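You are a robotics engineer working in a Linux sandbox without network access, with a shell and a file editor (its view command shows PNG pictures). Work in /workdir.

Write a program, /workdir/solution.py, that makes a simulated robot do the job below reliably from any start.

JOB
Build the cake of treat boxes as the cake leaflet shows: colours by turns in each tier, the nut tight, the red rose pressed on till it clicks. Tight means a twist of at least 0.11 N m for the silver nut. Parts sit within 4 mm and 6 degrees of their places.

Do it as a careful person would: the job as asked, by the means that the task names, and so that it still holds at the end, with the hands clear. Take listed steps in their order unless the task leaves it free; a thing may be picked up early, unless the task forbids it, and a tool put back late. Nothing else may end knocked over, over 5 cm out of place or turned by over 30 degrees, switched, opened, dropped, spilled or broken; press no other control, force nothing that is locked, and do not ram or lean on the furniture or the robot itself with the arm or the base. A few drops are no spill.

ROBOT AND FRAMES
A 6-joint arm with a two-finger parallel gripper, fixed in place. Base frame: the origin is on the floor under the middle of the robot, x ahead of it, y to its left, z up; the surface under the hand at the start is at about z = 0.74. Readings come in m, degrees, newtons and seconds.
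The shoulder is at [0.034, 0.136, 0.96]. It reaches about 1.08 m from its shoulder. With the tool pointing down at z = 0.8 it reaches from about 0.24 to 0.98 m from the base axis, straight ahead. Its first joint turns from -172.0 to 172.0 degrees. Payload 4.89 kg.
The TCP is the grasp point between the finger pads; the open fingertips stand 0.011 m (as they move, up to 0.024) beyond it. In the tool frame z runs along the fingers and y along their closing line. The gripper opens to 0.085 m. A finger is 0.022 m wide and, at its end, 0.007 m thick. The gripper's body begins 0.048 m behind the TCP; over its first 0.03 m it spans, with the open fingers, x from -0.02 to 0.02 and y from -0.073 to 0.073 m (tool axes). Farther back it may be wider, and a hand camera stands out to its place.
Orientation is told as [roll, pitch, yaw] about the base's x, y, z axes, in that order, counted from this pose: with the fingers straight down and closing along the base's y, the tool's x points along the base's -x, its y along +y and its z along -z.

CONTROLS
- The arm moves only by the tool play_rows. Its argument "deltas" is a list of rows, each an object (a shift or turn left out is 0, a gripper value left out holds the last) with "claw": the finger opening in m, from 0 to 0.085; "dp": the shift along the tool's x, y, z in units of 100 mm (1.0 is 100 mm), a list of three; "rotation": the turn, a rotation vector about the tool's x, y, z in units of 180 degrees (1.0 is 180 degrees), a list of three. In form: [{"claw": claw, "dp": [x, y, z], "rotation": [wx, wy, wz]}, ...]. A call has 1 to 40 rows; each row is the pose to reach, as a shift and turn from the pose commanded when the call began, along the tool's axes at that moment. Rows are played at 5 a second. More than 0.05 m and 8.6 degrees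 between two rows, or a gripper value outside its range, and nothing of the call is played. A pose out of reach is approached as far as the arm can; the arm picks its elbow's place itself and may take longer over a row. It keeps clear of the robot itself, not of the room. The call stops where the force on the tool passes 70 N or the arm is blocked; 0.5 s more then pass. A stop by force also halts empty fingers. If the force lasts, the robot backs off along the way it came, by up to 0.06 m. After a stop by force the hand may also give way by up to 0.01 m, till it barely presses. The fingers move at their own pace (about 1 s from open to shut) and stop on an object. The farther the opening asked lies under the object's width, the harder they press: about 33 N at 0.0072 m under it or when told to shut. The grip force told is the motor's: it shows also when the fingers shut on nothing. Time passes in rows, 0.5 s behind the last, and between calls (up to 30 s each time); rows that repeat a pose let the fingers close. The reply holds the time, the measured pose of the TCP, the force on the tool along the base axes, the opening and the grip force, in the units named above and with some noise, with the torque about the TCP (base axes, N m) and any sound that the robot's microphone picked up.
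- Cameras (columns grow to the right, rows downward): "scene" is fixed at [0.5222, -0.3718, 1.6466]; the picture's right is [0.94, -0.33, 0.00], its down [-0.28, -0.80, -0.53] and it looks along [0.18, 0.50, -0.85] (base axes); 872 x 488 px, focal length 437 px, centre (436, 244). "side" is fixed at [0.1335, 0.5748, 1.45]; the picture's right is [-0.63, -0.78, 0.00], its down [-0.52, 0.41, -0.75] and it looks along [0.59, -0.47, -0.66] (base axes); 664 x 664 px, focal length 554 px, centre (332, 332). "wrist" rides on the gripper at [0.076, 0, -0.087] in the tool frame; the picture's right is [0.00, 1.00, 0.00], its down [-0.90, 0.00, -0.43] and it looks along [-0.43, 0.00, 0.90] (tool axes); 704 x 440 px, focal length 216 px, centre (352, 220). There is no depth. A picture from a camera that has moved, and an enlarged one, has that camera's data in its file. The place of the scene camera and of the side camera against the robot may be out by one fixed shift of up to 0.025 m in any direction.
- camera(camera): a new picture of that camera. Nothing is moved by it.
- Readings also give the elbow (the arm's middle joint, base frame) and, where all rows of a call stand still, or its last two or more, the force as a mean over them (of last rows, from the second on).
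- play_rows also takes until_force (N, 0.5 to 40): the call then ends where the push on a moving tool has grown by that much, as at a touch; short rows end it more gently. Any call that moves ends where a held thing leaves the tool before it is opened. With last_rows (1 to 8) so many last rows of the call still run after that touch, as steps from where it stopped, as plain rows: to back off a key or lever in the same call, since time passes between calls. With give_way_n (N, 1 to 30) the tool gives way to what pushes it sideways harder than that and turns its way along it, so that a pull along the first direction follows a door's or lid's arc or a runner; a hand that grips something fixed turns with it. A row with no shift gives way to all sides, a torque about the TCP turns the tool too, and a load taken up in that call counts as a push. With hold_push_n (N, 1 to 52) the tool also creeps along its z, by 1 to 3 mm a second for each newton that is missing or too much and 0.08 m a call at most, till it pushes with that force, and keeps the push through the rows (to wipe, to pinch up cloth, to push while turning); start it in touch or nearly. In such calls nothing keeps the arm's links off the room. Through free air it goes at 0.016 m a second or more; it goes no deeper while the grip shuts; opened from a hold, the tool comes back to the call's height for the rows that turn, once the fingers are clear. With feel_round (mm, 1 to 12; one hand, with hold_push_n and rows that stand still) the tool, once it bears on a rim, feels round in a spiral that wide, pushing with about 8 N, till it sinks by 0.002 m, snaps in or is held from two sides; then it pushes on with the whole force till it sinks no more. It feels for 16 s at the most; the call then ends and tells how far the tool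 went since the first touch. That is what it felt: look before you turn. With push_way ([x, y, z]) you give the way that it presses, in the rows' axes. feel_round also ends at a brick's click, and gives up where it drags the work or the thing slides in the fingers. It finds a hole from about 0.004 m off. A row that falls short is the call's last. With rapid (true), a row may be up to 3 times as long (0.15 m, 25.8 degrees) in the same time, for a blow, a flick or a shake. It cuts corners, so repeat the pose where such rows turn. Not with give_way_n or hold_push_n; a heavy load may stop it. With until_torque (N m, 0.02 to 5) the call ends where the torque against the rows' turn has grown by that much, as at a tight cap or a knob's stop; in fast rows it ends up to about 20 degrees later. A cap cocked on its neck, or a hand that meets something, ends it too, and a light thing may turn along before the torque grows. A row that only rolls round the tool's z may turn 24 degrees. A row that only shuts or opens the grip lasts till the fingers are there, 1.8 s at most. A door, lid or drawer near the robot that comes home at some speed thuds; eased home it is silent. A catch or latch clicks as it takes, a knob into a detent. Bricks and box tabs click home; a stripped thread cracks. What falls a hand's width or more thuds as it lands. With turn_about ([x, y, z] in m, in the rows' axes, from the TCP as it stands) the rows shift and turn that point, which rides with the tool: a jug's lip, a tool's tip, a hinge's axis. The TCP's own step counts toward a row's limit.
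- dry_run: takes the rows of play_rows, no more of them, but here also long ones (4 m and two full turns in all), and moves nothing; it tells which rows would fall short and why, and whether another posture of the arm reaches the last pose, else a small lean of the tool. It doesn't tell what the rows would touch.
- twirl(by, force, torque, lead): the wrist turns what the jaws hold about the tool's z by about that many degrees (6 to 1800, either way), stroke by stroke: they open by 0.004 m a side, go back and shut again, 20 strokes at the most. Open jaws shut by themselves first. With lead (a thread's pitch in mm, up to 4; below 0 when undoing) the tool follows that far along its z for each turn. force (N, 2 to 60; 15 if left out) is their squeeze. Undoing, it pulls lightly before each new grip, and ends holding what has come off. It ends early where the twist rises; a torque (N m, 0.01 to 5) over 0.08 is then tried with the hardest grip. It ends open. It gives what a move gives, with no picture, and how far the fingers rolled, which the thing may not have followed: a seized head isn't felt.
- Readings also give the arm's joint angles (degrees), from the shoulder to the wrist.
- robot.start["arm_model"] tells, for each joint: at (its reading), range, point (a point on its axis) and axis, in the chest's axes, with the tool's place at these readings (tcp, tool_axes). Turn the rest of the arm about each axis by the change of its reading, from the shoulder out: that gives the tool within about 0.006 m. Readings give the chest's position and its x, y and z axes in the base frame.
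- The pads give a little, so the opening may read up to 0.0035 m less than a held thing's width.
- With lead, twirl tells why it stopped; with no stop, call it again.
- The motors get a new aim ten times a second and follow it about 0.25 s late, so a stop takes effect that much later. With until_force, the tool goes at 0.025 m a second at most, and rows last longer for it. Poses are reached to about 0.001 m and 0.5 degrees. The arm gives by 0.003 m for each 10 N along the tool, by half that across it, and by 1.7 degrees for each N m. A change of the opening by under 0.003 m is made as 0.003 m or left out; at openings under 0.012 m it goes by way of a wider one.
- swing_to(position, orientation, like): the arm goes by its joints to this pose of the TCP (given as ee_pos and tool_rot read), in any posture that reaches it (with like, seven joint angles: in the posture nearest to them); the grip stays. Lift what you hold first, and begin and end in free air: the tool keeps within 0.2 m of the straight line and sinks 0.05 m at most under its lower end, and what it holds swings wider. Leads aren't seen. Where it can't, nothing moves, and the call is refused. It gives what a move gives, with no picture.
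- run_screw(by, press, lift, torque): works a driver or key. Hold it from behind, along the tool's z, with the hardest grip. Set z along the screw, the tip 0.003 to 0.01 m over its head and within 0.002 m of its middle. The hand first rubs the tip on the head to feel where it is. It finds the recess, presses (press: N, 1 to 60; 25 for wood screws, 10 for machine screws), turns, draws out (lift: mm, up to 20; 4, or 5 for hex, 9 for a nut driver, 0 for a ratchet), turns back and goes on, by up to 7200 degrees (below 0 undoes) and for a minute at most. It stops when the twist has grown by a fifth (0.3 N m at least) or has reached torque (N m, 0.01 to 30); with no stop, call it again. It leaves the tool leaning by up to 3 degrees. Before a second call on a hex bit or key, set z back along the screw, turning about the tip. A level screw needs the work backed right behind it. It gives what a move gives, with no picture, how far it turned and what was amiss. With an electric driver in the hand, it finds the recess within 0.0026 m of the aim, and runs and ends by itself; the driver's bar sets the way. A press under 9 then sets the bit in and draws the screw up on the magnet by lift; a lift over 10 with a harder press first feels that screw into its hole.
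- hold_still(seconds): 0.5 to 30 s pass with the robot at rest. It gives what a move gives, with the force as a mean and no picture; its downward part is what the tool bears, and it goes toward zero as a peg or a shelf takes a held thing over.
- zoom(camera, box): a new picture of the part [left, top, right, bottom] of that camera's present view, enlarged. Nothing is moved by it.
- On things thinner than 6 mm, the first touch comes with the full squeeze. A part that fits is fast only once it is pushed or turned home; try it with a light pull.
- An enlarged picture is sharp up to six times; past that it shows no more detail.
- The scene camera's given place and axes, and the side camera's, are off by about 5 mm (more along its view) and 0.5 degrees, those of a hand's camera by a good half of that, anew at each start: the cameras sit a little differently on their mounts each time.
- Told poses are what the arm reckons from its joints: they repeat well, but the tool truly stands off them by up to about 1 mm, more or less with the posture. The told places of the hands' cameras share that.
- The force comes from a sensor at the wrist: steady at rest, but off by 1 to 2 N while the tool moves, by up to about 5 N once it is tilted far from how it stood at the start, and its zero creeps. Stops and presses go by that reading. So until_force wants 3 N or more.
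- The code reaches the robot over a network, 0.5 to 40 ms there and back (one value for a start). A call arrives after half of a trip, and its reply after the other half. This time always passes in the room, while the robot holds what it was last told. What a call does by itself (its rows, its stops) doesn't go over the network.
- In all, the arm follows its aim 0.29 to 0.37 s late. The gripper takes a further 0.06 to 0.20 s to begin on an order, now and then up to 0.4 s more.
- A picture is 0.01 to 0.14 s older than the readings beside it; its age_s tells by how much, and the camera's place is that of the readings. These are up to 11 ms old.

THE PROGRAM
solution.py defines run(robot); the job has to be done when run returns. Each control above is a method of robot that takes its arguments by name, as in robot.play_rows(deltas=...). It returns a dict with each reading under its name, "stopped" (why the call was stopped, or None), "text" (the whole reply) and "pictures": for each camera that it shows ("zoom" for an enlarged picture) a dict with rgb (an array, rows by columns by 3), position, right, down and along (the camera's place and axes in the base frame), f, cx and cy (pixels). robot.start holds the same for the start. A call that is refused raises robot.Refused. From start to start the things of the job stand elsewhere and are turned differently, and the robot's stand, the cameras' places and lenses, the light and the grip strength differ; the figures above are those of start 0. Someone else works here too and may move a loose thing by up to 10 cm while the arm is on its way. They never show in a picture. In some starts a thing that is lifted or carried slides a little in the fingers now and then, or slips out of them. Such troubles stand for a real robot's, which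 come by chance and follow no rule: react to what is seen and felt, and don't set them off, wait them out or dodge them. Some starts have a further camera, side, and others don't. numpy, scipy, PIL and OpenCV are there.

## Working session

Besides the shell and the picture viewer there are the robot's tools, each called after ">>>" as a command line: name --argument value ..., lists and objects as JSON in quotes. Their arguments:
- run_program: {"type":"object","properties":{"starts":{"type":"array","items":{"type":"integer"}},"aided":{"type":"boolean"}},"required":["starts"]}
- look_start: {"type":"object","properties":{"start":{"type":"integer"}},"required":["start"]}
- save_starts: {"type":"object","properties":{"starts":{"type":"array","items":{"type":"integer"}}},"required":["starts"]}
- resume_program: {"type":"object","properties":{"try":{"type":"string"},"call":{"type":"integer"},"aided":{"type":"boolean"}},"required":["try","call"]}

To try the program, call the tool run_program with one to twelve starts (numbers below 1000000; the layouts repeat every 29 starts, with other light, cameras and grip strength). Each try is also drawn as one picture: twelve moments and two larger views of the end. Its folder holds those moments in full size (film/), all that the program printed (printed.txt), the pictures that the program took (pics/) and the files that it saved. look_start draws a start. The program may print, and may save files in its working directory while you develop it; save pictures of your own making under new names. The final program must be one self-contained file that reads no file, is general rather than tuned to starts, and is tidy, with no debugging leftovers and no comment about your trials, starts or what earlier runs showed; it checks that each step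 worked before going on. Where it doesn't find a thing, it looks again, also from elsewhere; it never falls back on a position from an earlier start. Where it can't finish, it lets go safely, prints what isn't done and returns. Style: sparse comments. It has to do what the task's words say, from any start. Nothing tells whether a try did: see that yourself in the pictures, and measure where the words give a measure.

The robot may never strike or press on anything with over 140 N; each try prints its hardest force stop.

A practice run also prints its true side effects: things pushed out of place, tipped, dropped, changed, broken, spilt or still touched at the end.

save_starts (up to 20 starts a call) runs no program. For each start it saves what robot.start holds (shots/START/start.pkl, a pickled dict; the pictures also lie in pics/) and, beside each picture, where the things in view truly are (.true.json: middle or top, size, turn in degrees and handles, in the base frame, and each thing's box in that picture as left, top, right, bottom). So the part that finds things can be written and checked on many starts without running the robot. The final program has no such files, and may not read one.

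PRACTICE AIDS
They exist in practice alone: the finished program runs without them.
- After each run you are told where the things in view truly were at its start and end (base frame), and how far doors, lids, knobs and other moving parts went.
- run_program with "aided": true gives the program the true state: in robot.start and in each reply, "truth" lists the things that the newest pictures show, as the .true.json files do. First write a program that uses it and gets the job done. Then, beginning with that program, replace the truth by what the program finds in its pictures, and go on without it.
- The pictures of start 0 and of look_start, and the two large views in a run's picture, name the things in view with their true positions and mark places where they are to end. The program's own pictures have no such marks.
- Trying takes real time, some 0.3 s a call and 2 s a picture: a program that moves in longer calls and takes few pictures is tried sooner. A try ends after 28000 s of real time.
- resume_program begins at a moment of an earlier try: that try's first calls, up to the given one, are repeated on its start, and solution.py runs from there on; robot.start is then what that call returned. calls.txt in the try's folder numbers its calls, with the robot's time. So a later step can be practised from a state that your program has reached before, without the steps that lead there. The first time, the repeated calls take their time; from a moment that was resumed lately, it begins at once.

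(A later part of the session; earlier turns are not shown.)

```bash
cd /workdir && ls && ls runs | tail -20 && wc -l dev/p*.py && cat dev/p5_build.py
```

```text
dev
dev_bak_c6
pics
runs
shots
solution.py
start0
022_start70
022_start71
022_start72
022_start73
022_start88
022_start89
023_start71
024_start71
025_start71
026_start71
027_start70
028_start68
029_start68
029_start71
029_start74
029_start75
029_start76
029_start77
029_start87
029_start90
   266 dev/p1_geom.py
   361 dev/p2_vis.py
   138 dev/p3_arm.py
   149 dev/p4_bench.py
    79 dev/p4_old.py
   590 dev/p5_build.py
   312 dev/p5_old.py
   507 dev/p5_v14.py
  2402 total


# ---------------------------------------------------------------- building

ROOM = 6 * MM  # between each finger and a part that it is to grip
SQUEEZE = 7.5 * MM
SNUG, TIGHT = 0.08, 0.14  # N m: the nut is spun down to the first, then turned on till it bears the second
SLIDES = sorted(itertools.product((0, 6, -6, 14, -14, 24, -24), (0, 4, 8), (0, 8, -8)),  # pitch, drop in mm, spin
                key=lambda slide: np.abs(slide) @ [2, 3, 2])


def grasp(kind, turn, lean, past=0.0):
    """The tool's pose in the frame of the part that it holds."""
    height = max(kind.grip, kind.ledge + 2 * MM + 11 * MM * abs(np.sin(lean)))
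    return frame(height * Z + past * np.sin(lean) * flat(turn), hand(turn, lean)) @ frame(-fingertip(kind.width) * Z)


def backed(T, kind, gap=0.012):
    """The pose from which the fingers go straight in to grip at T."""
    return T @ frame(-(kind.height - kind.grip + gap) * Z)


class Baker:
    def __init__(self, robot):
        self.robot, self.arm = robot, Arm(robot)
        self.bench = None
        self.held = None  # its pose is in the tool frame
        self.nudges = itertools.cycle(((0, 0), (-0.04, 0.05), (0.02, -0.05), (-0.07, -0.03)))

    # Finding things

    def find_stand(self):
        low, high = np.array([0.3, -0.5]), np.array([1.05, 0.6])
        level = self.bench.level if self.bench else MAT_HEIGHT
        for x, y in ((0.68, 0.05), (0.58, 0.05), (0.7, 0.3), (0.7, -0.2)):
            self.move(frame([x, y, 1.12], hand()), claw=0.085)
            view = self.arm.look()
            if not self.bench:
                view.lens.mat = mat_colour(view)
            plan = Plan(view, low, high, level + RIM)
            for found in plan.propose(OUTLINE, grid(low, high, 3 * MM), [frame(level * Z)], 1):
                if found.score > 0.46:
                    return found.pose
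        raise Trouble("the large plate is not to be seen")

    def view_mat(self, stand):
        views, nudge = [], next(self.nudges)
        for dx, dy in ((-0.13, 0), (-0.13, 0.26), (0.06, 0.26), (0.06, 0), (0.06, -0.26), (-0.13, -0.26)):
            point = stand[:3, 3] + [dx + nudge[0], dy + nudge[1], 0.01]
            self.move(self.arm.vantage(point, 0.36, ahead=8 * DEG), claw=0.085)
            views.append(self.arm.look(point, 0.185))
        return views

    def view_cake(self, stand):
        views = []
        for heading in (-80 * DEG, 80 * DEG):
            self.move(self.arm.vantage(stand[:3, 3] + 0.06 * Z, 0.26, heading, 15 * DEG, 15 * DEG), claw=0.085)
            views.append(self.arm.look(Thing(STAND, stand).corners, 0.015))
        return views

    def follow_cake(self):
        """Views the cake from two sides, and looks round for it if it is not where it was."""
        bench = self.bench
        for _ in range(2):
            views = self.view_cake(bench.stand.pose)
            shift = bench.stand_shift(views)
            if shift is not None:
                bench.move_cake(shift * (norm(shift) > 0.8 * MM))
                return views
            bench.move_cake((self.find_stand() - bench.stand.pose)[:3, 3])
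        raise Trouble("the large plate could not be measured")

    def touch_floor(self, stand):
        """The height of the large plate's floor, by a light touch."""
        arm = self.arm
        floor = frame(stand[:3, 3] + [-0.06, 0, FLOOR + fingertip(0.02)], hand())
        arm.go(shifted(floor, 0.15 * Z), claw=0.02)
        arm.go(shifted(floor, 0.02 * Z), shifted(floor, 5 * MM * Z))
        missed = arm.feel(shifted(floor, -6 * MM * Z), step=0.7 * MM, force=3)
        height = arm.pose[2, 3] - fingertip(arm.opening)
        arm.go(shifted(floor, 0.15 * Z))
        if missed:
            raise Trouble("the large plate is not where it was seen")
        return height

    def survey(self):
        stand = self.find_stand()
        views, close = self.view_mat(stand), self.view_cake(stand)
        stand = calibrate(stand, views + close, 5 * MM)
        if agreement(STAND, stand, close)[0] < 0.6:
            raise Trouble("the large plate could not be measured")
        note("seen", stand[:3, 3] / MM)
        stand[2, 3] = self.touch_floor(stand) - FLOOR
        stand = calibrate(stand, views + close, 0.1 * MM)
        self.bench = Bench(stand, *mat_corners(views, stand))
        self.bench.take_stock(views)
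        note("survey", stand[:3, 3] / MM, self.bench.low, self.bench.high, np.array(agreement(STAND, stand, close)), "missing", [(k.name, self.bench.missing(k)) for k in PARTS if self.bench.missing(k)], "odd", [t for t in self.bench.loose if t.score < 0.6 or tilt(t.pose) > 0.05], "doubtful", self.bench.doubtful)

    def check(self, place, views):
        """Looks for a part in its place, and lists it as built or, if it is off, as loose."""
        bench, kind = self.bench, place.kind
        felt = bench.built.pop(place, None)
        others, found = list(bench.built.values()), []
        for rise, lean, reach, doubt in ((0.6, 0.3, 1.5, 0), (4, 8, 4, 0.2 / len(views))):
            pose = fit(kind, bench.pose(place), views, rise=rise * MM, lean=lean * DEG, reach=reach * MM, others=others)
            found.append(Thing(kind, pose, np.prod(agreement(kind, pose, views, others)) - doubt))
        thing = max(found, key=lambda thing: thing.score)
        note("check", round(place.angle / DEG), thing, "misfit %.1f" % (bench.misfit(place, thing.pose) / MM))
        snap(views[-1], [thing] + others)
        if thing.score > 0.45 and bench.misfit(place, thing.pose) < SEATED and kind is not ROSE:
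            bench.built[place] = thing
        elif felt and not kind.orbit:
            bench.built[place] = felt  # it was felt going down the rod
        else:
            bench.adopt([thing], 0.45)
        return place in bench.built

    def spot(self, thing, views, reach, tumbled=False):
        """Measures a loose part afresh, within reach of where it was; tells how well the last view bears it out."""
        bench, kind, middle = self.bench, thing.kind, thing.middle
        margin, known = reach + kind.radius + 0.03, bench.things(thing)
        plans = [Plan(view, middle[:2] - margin, middle[:2] + margin, middle[2]) for view in views[-1 - tumbled:]]
        groups = odd_rests(kind, thing.corners[:, 2].min()) if tumbled else usual_rests(kind, bench.level)
        places = grid(middle[:2] - reach, middle[:2] + reach)
        found = search(kind, plans, places, groups, known, 1 if tumbled else 3, views, [thing.pose])
        score = min(found[0].score, np.prod(agreement(kind, found[0].pose, views[-1:], known))) if found else 0.0
        note("spot", tumbled, "%.2f" % score, found[:2])
        if score > 0.3:
            thing.pose, thing.score = collar_side(found[0].pose, views) if kind is NUT else found[0].pose, score
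        return score

    def locate(self, thing, heading):
        """Looks at a loose part from near by, and around it if it has gone; gives the views that show it."""
        arm, opening = self.arm, thing.kind.width + 2 * ROOM
        for distance, reach in ((0.2, 0.03), (0.3, 0.12), (0.2, 0.03)):
            self.move(arm.vantage(thing.middle, distance, heading, ahead=8 * DEG), claw=opening)
            views = [arm.look(thing.corners, reach + 0.01)]
            score = self.spot(thing, views, reach)
            if reach > 0.1:
                continue
            if score > 0.15 and (score < 0.7 or tilt(thing.pose) > 5 * DEG):
                aside = heading - np.copysign(90 * DEG, wrap(heading - arm.bearing(arm.pose)))
                self.move(arm.vantage(thing.middle, distance, aside, 15 * DEG, 8 * DEG))
                views.append(arm.look(thing.corners, reach + 0.01))
                score = self.spot(thing, views, 0.02, tumbled=True)
            if score > 0.5:
                return views
        return None

    def hunt(self, lost):
        """Looks from three sides for a part that has fallen out of the fingers."""
        arm, bench = self.arm, self.bench
        point, views = np.r_[lost.middle[:2], bench.level + 0.03], []
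        for heading in (-90 * DEG, 90 * DEG, 0):
            self.move(arm.vantage(point, 0.32, heading, 15 * DEG, 8 * DEG), claw=0.085)
            views.append(arm.look(point, 0.14))
        for thing in bench.loose:
            if apart(thing.pose, lost.pose) < 0.11:
                self.spot(thing, views, 0.02)
        bench.take_stock(views, dropped=True, around=point[:2])
        note("hunt", bench.missing(lost.kind), bench.loose[-1:], bench.doubtful)

    # Moving about

    def move(self, goal, claw=None):
        """Goes to a pose above the loose parts, round or over the cake."""
        arm, bench = self.arm, self.bench
        if not bench:
            return arm.go(goal, claw=claw)
        points = np.vstack([hand_points(round(opening / MM)) for opening in {arm.opening, claw or arm.opening}])
        if self.held:
            points = np.vstack([points, apply(self.held.pose, self.held.kind.surface)])

        def raised(T, height):
            return shifted(T, max(bench.level + height - apply(T, points)[:, 2].min(), 0) * Z)

        def detours(a, b):
            centre = bench.stand.pose[:3, 3] * [1, 1, 0]
            first, last = [np.arctan2(*(T[:3, 3] - centre)[1::-1]) for T in (a, b)]
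            poses = arm.path([b], 0.02, a)
            short = wrap(last - first)
            for way in (short, short - np.sign(short) * 2 * np.pi):
                angles = np.linspace(first, first + way, len(poses) + 2)[1:]
                yield [frame(centre + max(0.1, apart(T, bench.stand.pose)) * flat(angle) + T[2, 3] * Z, T[:3, :3])
                       for T, angle in zip(poses, angles)][1::2]

        def clear(T, ends):
            needed = min(0.006 + 0.15 * min(apart(T, end) for end in ends), 0.012)
            return arm.reaches(T, 0.002, np.pi) and bench.clearance(apply(T, points), enough=0.013) > needed

        for height in np.arange(0.07, 0.24, 0.015):
            a, b = raised(arm.pose, height), raised(goal, height)
            for via in ([], *detours(a, b)):
                if all(clear(T, (a, b)) for T in arm.path([a, *via, b], 0.015, a)):
                    return arm.go(a, a, *via, b, b, goal, claw=claw)
        raise Trouble("there is no clear way for the arm")

    def room_for(self, T, kind, but=None):
        """The open hand's clearance at this pose and on its ways to and from it."""
        poses = [T, shifted(T, 0.02 * Z), backed(T, kind), shifted(backed(T, kind), 0.04 * Z)]
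        if not all(self.arm.reaches(pose) for pose in poses + [shifted(T, 0.075 * Z)]):
            return -1.0
        points = hand_points(round((kind.width + 2 * ROOM) / MM))
        return min(self.bench.clearance(apply(pose, points), but) for pose in poses)

    # Picking up

    def choose_grasp(self, thing, goal):
        """A grasp that takes the part to its goal or, failing that, to a better spot; and whether it is the first."""
        kind, thing.pose = thing.kind, self.bench.settled(thing)
        if kind.orbit:
            # The camera makes a box out best from its rounded side.
            direct = [(side + turn, 0, cost + abs(turn) / 10)
                      for side, cost in ((180, 0), (0, 16)) for turn in range(-60, 61, 20)]
        else:
            axis = thing.pose[:3, 2]
            thing.pose = frame(thing.pose[:3, 3], rot(swing(axis)) @ rot(np.arctan2(axis[1], axis[0]) * Z))
            direct = [(a, 25 * (kind is COLUMN), 0) for a in range(0, 360, 15)]
        others = [(a, lean, abs(lean) / 5) for a in range(0, 360, 15) for lean in (0, 15, 25, 35, -25, -45, -60, -75)]
        side, ends = np.eye(4), [np.eye(4)] + [kind.over] * (kind is COLUMN)
        if kind in (NUT, ROSE) and thing.pose[2, 2] < -0.4:
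            side, direct = kind.over, []
            others = [(a, lean, cost) for a in range(0, 360, 15) for lean, cost in ((-60, 0), (-45, 10))]
        for choices in (direct, others):
            options = []
            for (turn, lean, cost), past, end in itertools.product(choices, (6, 3, 0), ends):
                G = side @ grasp(kind, turn * DEG, lean * DEG, past * MM)
                T = thing.pose @ end @ G
                if T[2, 2] < -0.48 and (lean or past == 6):
                    twist = abs(wrap(heading_of(T) - self.arm.bearing(T)))
                    options.append((cost + twist - past / 6 + 8 * (1 + T[2, 2]), end, G))
            best, lowest = None, np.inf
            for cost, end, G in sorted(options, key=lambda option: option[0]):
                if cost >= lowest:
                    break
                room = self.room_for(thing.pose @ end @ G, kind, thing)
                if choices is direct and kind.orbit and room > 0:
                    room = min(room, self.room_for(goal @ G, kind, thing))
                cost += (0.012 - room) / MM
                if room > (2 if choices is direct else 0.5) * MM and cost < lowest:
                    best, lowest = (end, G), cost
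            if best:
                thing.pose = thing.pose @ best[0]
                return best[1], choices is direct
        return None, False

    def pick(self, thing, goal):
        """Picks the part up; tells whether it is then held as its goal needs."""
        arm, bench, kind = self.arm, self.bench, thing.kind
        G, _ = self.choose_grasp(thing, goal)
        views = self.locate(thing, 0.0 if G is None else heading_of(thing.pose @ G))
        if not views:
            bench.loose.remove(thing)
            return False
        G, direct = self.choose_grasp(thing, goal)
        if G is None:
            note("no grasp", thing)
            return False
        before = Thing(kind, thing.pose)
        self.move(backed(thing.pose @ G, kind))
        views.append(arm.look(thing.corners, 0.01))
        score, axis = self.spot(thing, views, 0.004), thing.pose[:3, 2]
        if kind is COLUMN:
            axis = axis * np.sign(axis @ before.pose[:3, 2])
        if score < 0.45 or norm(thing.middle - before.middle) > 0.005 or axis @ before.pose[:3, 2] < 0.9:
            return False
        if not kind.orbit:
            tipped = rot(np.cross(before.pose[:3, 2], axis)) @ before.pose[:3, :3]
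            thing.pose = frame(thing.middle, tipped) @ frame(-kind.middle)
        T = bench.settled(thing) @ G
        if not arm.feel(backed(T, kind, 4 * MM), T, T):
            raise Trouble(f"the fingers met something at the {kind.name}")
        arm.grip(kind.width - SQUEEZE)
        note("gripped", direct, arm.opening, arm.force, "lean %.0f" % (np.arccos(-T[2, 2]) / DEG))
        if not self.grips(kind):
            raise Trouble(f"the {kind.name} is not between the fingers")
        bench.loose.remove(thing)
        pose = inv(arm.pose) @ thing.pose
        self.held = Thing(kind, shifted(pose, -apply(pose, kind.grip * Z)[1] * Y))
        if not arm.feel(*[shifted(arm.pose, 0.02 * Z)] * 2, force=10):
            raise Trouble(f"the {kind.name} does not come along")
        self.inspect()
        return direct

    def grips(self, kind):
        return -4.5 * MM < self.arm.opening - kind.width < 3 * MM

    def holding(self):
        return self.held and self.grips(self.held.kind)

    def inspect(self):
        """Measures how the part sits in the fingers, where it may have slid."""
        arm, kind = self.arm, self.held.kind
        view = arm.look(apply(arm.pose, self.held.corners), 0.01)
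        others = [thing for thing in self.bench.things() if apart(thing.pose, arm.pose) < 0.15]
        pads = (fingertip(kind.width) - 6 * MM) * Z
        best, highest = None, 0.0
        expected = apply(view.tool, self.held.corners)
        for pitch, drop, spin in SLIDES:
            slid = frame(pads, rot(pitch * DEG * Y)) @ frame(-pads) @ self.held.pose @ frame(R=rot(spin * DEG * Z))
            guess = shifted(view.tool @ slid, -drop * MM * Z)
            pose = fit(kind, guess, [view], 1.5 * MM, 1 * MM, 2 * DEG, 5 * DEG, 1.5 * MM, others)
            edges, colours = agreement(kind, pose, [view], others)
            score = edges + 0.05 * np.exp(-(norm(apply(pose, kind.corners) - expected, axis=1).max() / 0.003) ** 2)
            if score > highest + 0.02 and colours > 0.4:
                best, highest = pose, score
            if highest > 0.85:
                break
        snap(view, [Thing(kind, pose if best is None else best)])
        if highest < 0.58 or not self.grips(kind):
            raise Trouble(f"the {kind.name} is not in the fingers as it should be")
        change = inv(self.held.pose) @ inv(view.tool) @ best
        note("inspect", change[:3, 3] / MM, rotvec(change[:3, :3]) / DEG, round(highest, 2))
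        self.held.pose = inv(view.tool) @ best

    def fetch(self, kind, goal):
        bench, tried = self.bench, []
        for _ in range(5):
            loose = [thing for thing in bench.loose if thing.kind is kind]
            if not loose:
                loose = [thing for thing in bench.doubtful
                         if thing.kind is kind and not overlap(thing, bench.things())][:1]
                if not loose:
                    break
                bench.doubtful.remove(loose[0])
                bench.loose += loose
            tried.append(min(loose, key=lambda thing: apart(thing.pose, goal) + tilt(thing.pose) - 0.2 * thing.score
                             + 0.5 * tried.count(thing)))
            if self.pick(tried[-1], goal):
                return
            if self.held:
                self.set_aside()
        raise Trouble(f"no {kind.name} could be found and picked up")

    # Setting down

    def carrying(self, pose):
        """The tool's pose that brings the held part to this pose."""
        return pose @ inv(self.held.pose)

    def let_go(self):
        """Opens the fingers and draws them clear; gives the part where it was left."""
        arm, kind = self.arm, self.held.kind
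        thing = Thing(kind, arm.pose @ self.held.pose)
        arm.grip(kind.width + 2 * ROOM)
        self.held = None
        arm.go(backed(arm.pose, kind), step=0.015)
        return thing

    def set_aside(self):
        """Stands the held part upright on a free spot of the mat, to be gripped afresh."""
        arm, bench, kind = self.arm, self.bench, self.held.kind
        lean = swing(-self.held.pose[2, :3])
        # An upturned part is laid on its side first; a box held from the side is set on its edge, to tip home.
        give = 90 * DEG if norm(lean) > 90 * DEG else max(norm(lean) - 45 * DEG, 0) * bool(kind.orbit)
        tipped = rot(-lean * give / (norm(lean) + 1e-9))
        fingers = apply(inv(self.held.pose), hand_points(round((kind.width + 2 * ROOM) / MM)))
        lift = np.clip((kind.corners @ tipped[2]).min() - (fingers @ tipped[2]).min() + 1.2 * MM, 0, 5 * MM)
        spots = [shifted(rest, [*xy, lift]) for rest in resting(kind, bench.level, tipped, 30 * DEG)
                 for xy in grid(bench.low + 0.03, bench.high - 0.03, 0.02)]

        def cost(spot):
            T = self.carrying(spot)
            return apart(spot, arm.pose) + 0.03 * abs(wrap(heading_of(T) - arm.bearing(T)))

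        spots.sort(key=cost)
        for gap, spot in itertools.product((0.03, 0.015), spots):
            body = apply(spot, kind.surface) + MM * Z
            if (bench.on_mat(body, 0.015).all() and arm.reaches(frame(spot[:3, 3] + 0.13 * Z, hand()), 0.04)
                    and bench.clearance(body, enough=gap) >= gap
                    and self.room_for(self.carrying(spot), kind) > 0.2 * gap):
                break
        else:
            raise Trouble(f"there is no room to put the {kind.name} down")
        note("set aside", Thing(kind, spot))
        self.move(self.carrying(shifted(spot, 0.02 * Z)))
        self.inspect()
        arm.feel(self.carrying(shifted(spot, 4 * MM * Z)))
        arm.feel(self.carrying(shifted(spot, -1 * MM * Z)), step=1 * MM)
        bench.loose.append(self.let_go())

    def aim(self):
        """Measures the held part and the cake; gives the shift at which the cake is seen from here."""
        bench = self.bench
        self.inspect()
        view = self.arm.look(bench.stand.corners)
        shift = bench.stand_shift([view], [Thing(self.held.kind, view.tool @ self.held.pose)])
        if shift is None or norm(shift) > 2 * MM:
            raise Trouble("the cake is not where it was")
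        return shift

    def set_box(self, place):
        arm, bench, kind = self.arm, self.bench, place.kind

        def at(rise, out=0.0):
            return self.carrying(bench.pose(place, rise, out))

        self.fetch(kind, bench.pose(place, out=4 * MM))
        for _ in range(3):
            self.move(at(kind.height + 0.012, 4 * MM))
            self.inspect()
            arm.go(at(kind.ledge + 4 * MM, 4 * MM), step=0.015)
            if arm.feel(at(9 * MM, 4 * MM), at(9 * MM), at(9 * MM)):
                arm.feel(at(-0.3 * MM), step=1.5 * MM)
            self.inspect()
            note("down %.1f" % (bench.misfit(place, arm.pose @ self.held.pose) / MM), arm.force)
            if bench.misfit(place, arm.pose @ self.held.pose) < 0.65 * SEATED:
                thing = self.let_go()
                if self.check(place, [arm.look(thing.corners, 0.01)]):
                    return
                break
        raise Trouble(f"the {kind.name} does not sit in its place")

    def thread(self, place):
        """Brings a part down over the rod till it rests."""
        arm, bench, kind = self.arm, self.bench, place.kind
        self.fetch(kind, bench.pose(place))
        heading, shift = arm.bearing(bench.stand.pose @ frame(R=DOWN)), np.zeros(3)

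        def at(height):
            pose = shifted(bench.pose(place, height - place.height), shift)
            return self.carrying(pose @ frame(R=rot((heading - heading_of(self.carrying(pose))) * Z)))

        def height():
            return (arm.pose @ self.held.pose)[2, 3] - bench.level

        for _ in range(3):
            self.move(at(ROD_TOP + 0.012))
            shift = 0.5 * self.aim()
            arm.go(at(ROD_TOP + 3 * MM), step=0.01)
            if not arm.feel(at(ROD_TOP - 4 * MM), step=1 * MM, force=8):
                note("blocked", height() / MM, arm.force)
                shift = self.feel_for_rod(at(ROD_TOP + 1 * MM))
            if shift is None:
                shift = np.zeros(3)
                continue
            arm.feel(at(place.height + 3 * MM), step=(3 if kind in (COLUMN, PLATE) else 1) * MM, force=10)
            arm.feel(at(place.height - 4 * MM), step=0.8 * MM, force=6)
            note("rests at", height() / MM, arm.force)
            if height() < place.height + 3 * MM:
                return
        raise Trouble(f"the {kind.name} does not go down the rod")

    def feel_for_rod(self, above):
        """Tries spots round the aim till the held part slips over the rod; gives its offset there."""
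        arm = self.arm
        for radius, count in ((0.9 * MM, 6), (1.8 * MM, 12)):
            for angle in np.arange(count) * 2 * np.pi / count:
                T = shifted(above, radius * flat(angle))
                arm.go(shifted(arm.pose, (above - arm.pose)[2, 3] * Z), T)
                if arm.feel(shifted(T, -5 * MM * Z), step=1 * MM, force=6):
                    note("found rod", radius, angle / DEG)
                    return (arm.pose @ self.held.pose - self.bench.stand.pose)[:3, 3] * [1, 1, 0]
        return None

    def set_on_rod(self, place):
        self.thread(place)
        self.bench.built[place] = self.let_go()

    # The steps of the leaflet

    def fill(self, places):
        for thing in self.bench.strays():
            self.pick(thing, thing.pose)
            if self.held:
                self.set_aside()
        for place in places:
            if place not in self.bench.built:
                (self.set_box if place.kind.orbit else self.set_on_rod)(place)
        views = self.follow_cake()
        if not all([self.check(place, views) for place in places]):
            raise Trouble("a part is not in its place")

    def wring(self):
        """Turns the nut on in short steps, reading the twist after each; tells whether it is then tight."""
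        arm, start, idle, borne = self.arm, self.arm.pose, self.arm.twist, 0
        arm.grip(0)
        for _ in range(20):
            if borne == 3 or not self.grips(NUT) or arm.play([arm.pose @ frame(R=rot(4 * DEG * Z))]):
                break
            borne += arm.twist - idle > TIGHT
            note("twist %.2f idle %.2f" % (arm.twist - idle, idle))
        arm.grip(NUT.width + 2 * ROOM)
        arm.go(start)
        return borne == 3

    def tighten(self):
        arm, bench = self.arm, self.bench
        nut = bench.built[NUT_PLACE]
        G = grasp(NUT, arm.bearing(bench.stand.pose @ frame(R=DOWN)), 0)
        T = bench.pose(Place(NUT, NUT_SEAT), 1.5 * MM) @ G
        self.move(backed(T, NUT, 0.025), claw=NUT.width + 2 * ROOM)
        if not arm.feel(backed(T, NUT, 4 * MM), T, T):
            raise Trouble("the fingers met something at the nut")
        for _ in range(10):
            snug = arm.read(self.robot.twirl(by=900, force=15, lead=1.0, torque=SNUG))
            note("twirl", snug, arm.pose[:3, 3] / MM)
            arm.go(T)
            if snug and self.wring():
                break
        else:
            raise Trouble("the nut does not get tight")
        arm.go(backed(T, NUT, 0.025), step=0.015)
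        views = self.follow_cake()
        others = bench.things(nut)
        nut.pose = fit(NUT, bench.pose(Place(NUT, NUT_SEAT)), views, shift=1 * MM, lean=1 * DEG, others=others)
        note("nut", nut, np.array(agreement(NUT, nut.pose, views, others)))
        if nut.pose[2, 3] > bench.level + NUT_SEAT + 3 * MM:
            raise Trouble("the nut is not down on the small plate")

    def press_rose(self):
        arm = self.arm
        self.thread(ROSE_PLACE)
        rest = arm.pose
        for force in (20, 28, 36):
            arm.feel(shifted(rest, -force * 0.6 * MM * Z), step=0.8 * MM, force=force)
            note("pressed", force, arm.heard, (arm.pose - rest)[:3, 3] / MM, arm.force)
            if "snap" in arm.heard or "click" in arm.heard:
                self.bench.built[ROSE_PLACE] = self.let_go()
                return
        raise Trouble("the rose does not click")

    def recover(self, places):
        """Gets the hand free and takes stock anew."""
        arm, bench = self.arm, self.bench
        arm.read(self.robot.hold_still(seconds=1.0))
        if self.holding():
            try:
                self.set_aside()
            except Trouble:
                if self.holding():
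                    raise
        lost, self.held = self.held and Thing(self.held.kind, arm.pose @ self.held.pose), None
        arm.grip(min(arm.opening + 0.015, 0.085))
        arm.go(arm.pose @ frame(-0.03 * Z), step=0.015)
        if not bench:
            return
        if not lost:
            bench.loose = []
        views = self.follow_cake()
        for place in places:
            self.check(place, views)
        if lost and bench.missing(lost.kind) > 0:
            self.hunt(lost)
        if any(bench.missing(kind) > 0 for kind in PARTS):
            bench.take_stock(self.view_mat(bench.stand.pose), dropped=True)
            note("stock", "missing", [(k.name, self.bench.missing(k)) for k in PARTS if self.bench.missing(k)], "odd", [t for t in self.bench.loose if t.score < 0.6 or tilt(t.pose) > 0.05], "doubtful", self.bench.doubtful)

    def insist(self, step, places=()):
        for attempt in range(4 + len(places) // 2):
            try:
                if attempt:
                    self.recover(places)
                step()
                return True
            except (Trouble, self.robot.Refused) as trouble:
                print(f"Trying again: {trouble}.")
        return False

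    def withdraw(self):
        """Puts down what is held, on whatever is below if need be, and takes the hand away."""
        arm = self.arm
        if self.holding():
            with contextlib.suppress(Trouble):
                self.set_aside()
        if self.holding():
            arm.feel(shifted(arm.pose, (self.bench.level - arm.pose[2, 3]) * Z))
            self.let_go()
        self.held = None
        if self.bench:
            self.move(frame(self.bench.stand.pose[:3, 3] + [-0.2, 0, 0.3], hand()), claw=0.085)

    def build(self):
        steps = [("finding the parts", self.survey, [])]
        for name, places in (("the column", [COLUMN_PLACE]), ("the large boxes", LOWER_TIER),
                             ("the small plate", [PLATE_PLACE]), ("the small boxes", UPPER_TIER),
                             ("the nut", [NUT_PLACE])):
            steps.append((name, functools.partial(self.fill, places), places))
        steps += [("tightening the nut", self.tighten, []), ("the rose", self.press_rose, [ROSE_PLACE])]
        while steps and self.insist(*steps[0][1:]):
            steps.pop(0)
        try:
            self.withdraw()
        except (Trouble, self.robot.Refused) as trouble:
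            print(f"The hand could not be withdrawn: {trouble}.")
        print("Not done: " + ", ".join(step[0] for step in steps) + "." if steps else "The cake is built.")


def run(robot):
    Baker(robot).build()
```

```bash
cd /workdir && cat dev/p3_arm.py && ls runs/029_start87 && grep -n "twirl\|twist" runs/029_start87/out.txt runs/029_start87/printed.txt 2>/dev/null | cut -c1-200 | head -40
```

```text
# ---------------------------------------------------------------- moving

DOWN = np.diag([-1.0, 1.0, -1.0])


def hand(heading=0.0, lean=0.0):
    """The tool's axes with the camera looking toward heading and the fingers leaning that way."""
    return rot(heading * Z) @ rot(-lean * Y) @ DOWN


def heading_of(T):
    return yaw(frame(R=T[:3, :3] @ DOWN))


class Trouble(Exception):
    """A step did not go as planned."""


class Arm:
    def __init__(self, robot):
        self.robot, self.lens = robot, Lens()
        self.biases = [np.zeros(6)]  # the hand camera's account of the tool's pose less the readings'
        self.read(robot.start)
        model = robot.start["arm_model"]
        joints = np.array(model["point"]) + robot.start["chest position"]
        across = np.array(model["axis"][1])
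        links = np.diff(joints[[1, 3, 4]], axis=0)
        self.base = np.r_[joints[0, :2], joints[1, 2]]
        self.span = norm(links - np.outer(links @ across, across), axis=1).sum()
        self.offset = (joints[5] - self.base) @ across
        self.wrist = norm(np.cross(joints[6] - joints[5], self.pose[:3, 2]))
        self.length = (self.pose[:3, 3] - joints[5]) @ self.pose[:3, 2]

    def read(self, reply):
        turned = Rotation.from_euler("xyz", reply["tool_rot"], degrees=True)
        self.told = frame(reply["ee_pos"], turned.as_matrix() @ DOWN)
        bias = np.median(self.biases[-15:], 0)
        self.pose = frame(self.told[:3, 3] + bias[:3], rot(bias[3:]) @ self.told[:3, :3])
        self.opening = reply["width"]
        self.twist = reply["moment"][2]
        self.heard = str(reply.get("heard", ""))
        return reply.get("stopped")

    def bearing(self, T):
        """The first joint's angle at this pose of the tool."""
        to = T[:3, 3] - self.length * T[:3, 2] - self.base
        return np.arctan2(to[1], to[0]) - np.arcsin(np.clip(self.offset / max(norm(to[:2]), 1e-6), -1, 1))

    def reaches(self, T, spare=0.012, roll=158 * DEG):
        """Whether the arm gets there elbow up, within the wrist's range and with the wrist well above the table."""
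        across = flat(self.bearing(T) + np.pi / 2)
        axis = np.cross(across, T[:3, 2])
        if norm(axis) < 0.35:
            return False
        axis /= norm(axis)
        joint = T[:3, 3] - self.length * T[:3, 2] + self.wrist * axis
        to = joint - self.base
        within = 0.22 < norm(to - (to @ across) * across) < self.span - spare
        return within and axis @ T[:3, 0] >= np.cos(roll) and joint[2] > 0.87

    def angles(self, T):
        """The tool's lean as a rotation vector, and its heading within the wrist's range."""
        bearing = self.bearing(T)
        return swing(-T[:3, 2]), bearing + wrap(heading_of(T) - bearing)

    def path(self, goals, step, start=None):
        poses = [self.pose if start is None else start]
        for goal in goals:
            start = poses[-1]
            (lean0, heading0), (lean1, heading1) = self.angles(start), self.angles(goal)
            tipping, turning = norm(lean1 - lean0), abs(heading1 - heading0)
            turn = np.hypot(tipping, turning) + 0.5 * min(tipping, turning)
            count = int(np.ceil(max(norm(goal[:3, 3] - start[:3, 3]) / step, turn / (7.5 * DEG), 1)))
            for t in np.arange(1, count + 1) / count:
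                R = rot(lean0 + t * (lean1 - lean0)) @ hand(heading0 + t * (heading1 - heading0))
                poses.append(frame(start[:3, 3] + t * (goal[:3, 3] - start[:3, 3]), R))
        return poses[1:]

    def play(self, poses, claw=None, **options):
        """Plays the poses in as many calls as they need; tells why the arm stopped, if it did."""
        while poses:
            rows = []
            for relative in inv(self.pose) @ np.array(poses[:40]):
                turn = rotvec(relative[:3, :3]) / np.pi
                if norm(turn) > 0.94:
                    break
                rows.append({"dp": (relative[:3, 3] * 10).tolist(), "rotation": turn.tolist()})
            if claw is not None:
                rows[0]["claw"] = float(claw)
            stopped = self.read(self.robot.play_rows(deltas=rows, **options))
            if stopped:
                return stopped
            poses, claw = poses[len(rows):], None

    def go(self, *goals, claw=None, step=0.04):
        """Moves through free air by way of the goals."""
        stopped = self.play(self.path(goals + goals[-1:], step), claw)
        if stopped:
            raise Trouble(f"the arm was stopped: {stopped}")

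    def feel(self, *goals, step=4 * MM, force=4):
        """Moves slowly by way of the goals; tells whether it got there without touching anything."""
        return not self.play(self.path(goals, step), until_force=force)

    def grip(self, opening):
        self.read(self.robot.play_rows(deltas=[{"claw": float(opening)}]))

    def look(self, points=None, margin=6 * MM):
        """A picture of the hand camera, enlarged to frame these points if there are any."""
        if points is None:
            picture = self.robot.camera(camera="wrist")["pictures"]["wrist"]
        else:
            whole = self.robot.start["pictures"]["wrist"]
            extent = np.array(whole["rgb"].shape[1::-1], float)
            at = apply(inv(self.pose @ self.lens.error @ MOUNT), np.atleast_2d(points))
            scale = whole["f"] / np.maximum(at[:, 2:], 0.03)
            low = ((at[:, :2] - margin) * scale + extent / 2).min(0).clip(0, extent)
            high = ((at[:, :2] + margin) * scale + extent / 2).max(0).clip(0, extent)
            half = extent / 2 * np.clip(((high - low) / extent).max(), 1 / 6, 1)
            centre = np.clip((low + high) / 2, half, extent - half)
            box = [int(v) for v in np.r_[centre - half, centre + half]]
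            picture = self.robot.zoom(camera="wrist", box=box)["pictures"]["zoom"]
        view = View(picture, self.opening, self.lens)
        self.biases.append(np.r_[view.tool[:3, 3] - self.told[:3, 3], rotvec(view.tool[:3, :3] @ self.told[:3, :3].T)])
        self.pose = view.tool
        return view

    def vantage(self, point, distance, heading=0.0, lean=0.0, ahead=0.0):
        """A pose whose camera sees the point from this distance, that angle ahead of the tool's axis."""
        outward = flat(self.bearing(frame(point, DOWN)) + np.pi / 2)
        for extra, turn in itertools.product(np.arange(0, 50, 5) * DEG, (0, 25 * DEG, -25 * DEG)):
            R = rot(-extra * outward) @ hand(heading + turn, lean)
            T = frame(point - R @ (MOUNT[:3, 3] + distance * np.array([-np.sin(ahead), 0, np.cos(ahead)])), R)
            if self.reaches(T, 0.02):
                return T
        raise Trouble("a place to look from is out of reach")
calls.txt
film
film.png
log.pkl
out.txt
pics
printed.txt
snaps.pkl
solution.py
runs/029_start87/out.txt:164:[347 711s] twirl None [746.98 130.76 894.4 ]
runs/029_start87/out.txt:165:[349 773s] twirl None [746.68 130.96 896.  ]
runs/029_start87/out.txt:166:[351 810s] STOPPED twirl the twist at the wrist rose to the torque asked for [0.7477, 0.13, 0.8955] 0.0351
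runs/029_start87/out.txt:167:[351 810s] twirl the twist at the wrist rose to the torque asked for [747.48 130.56 894.7 ]
runs/029_start87/out.txt:168:[354 813s] twist 0.09 idle 0.02
runs/029_start87/out.txt:169:[355 814s] twist 0.11 idle 0.02
runs/029_start87/out.txt:170:[356 814s] twist 0.12 idle 0.02
runs/029_start87/out.txt:171:[357 815s] twist 0.14 idle 0.02
runs/029_start87/out.txt:172:[358 816s] twist 0.12 idle 0.02
runs/029_start87/out.txt:173:[359 818s] twist 0.09 idle 0.02
runs/029_start87/out.txt:174:[360 819s] twist 0.20 idle 0.02
runs/029_start87/out.txt:175:[361 820s] twist 0.18 idle 0.02
runs/029_start87/out.txt:176:[362 820s] twist 0.14 idle 0.02
runs/029_start87/out.txt:177:[363 821s] twist 0.21 idle 0.02
```

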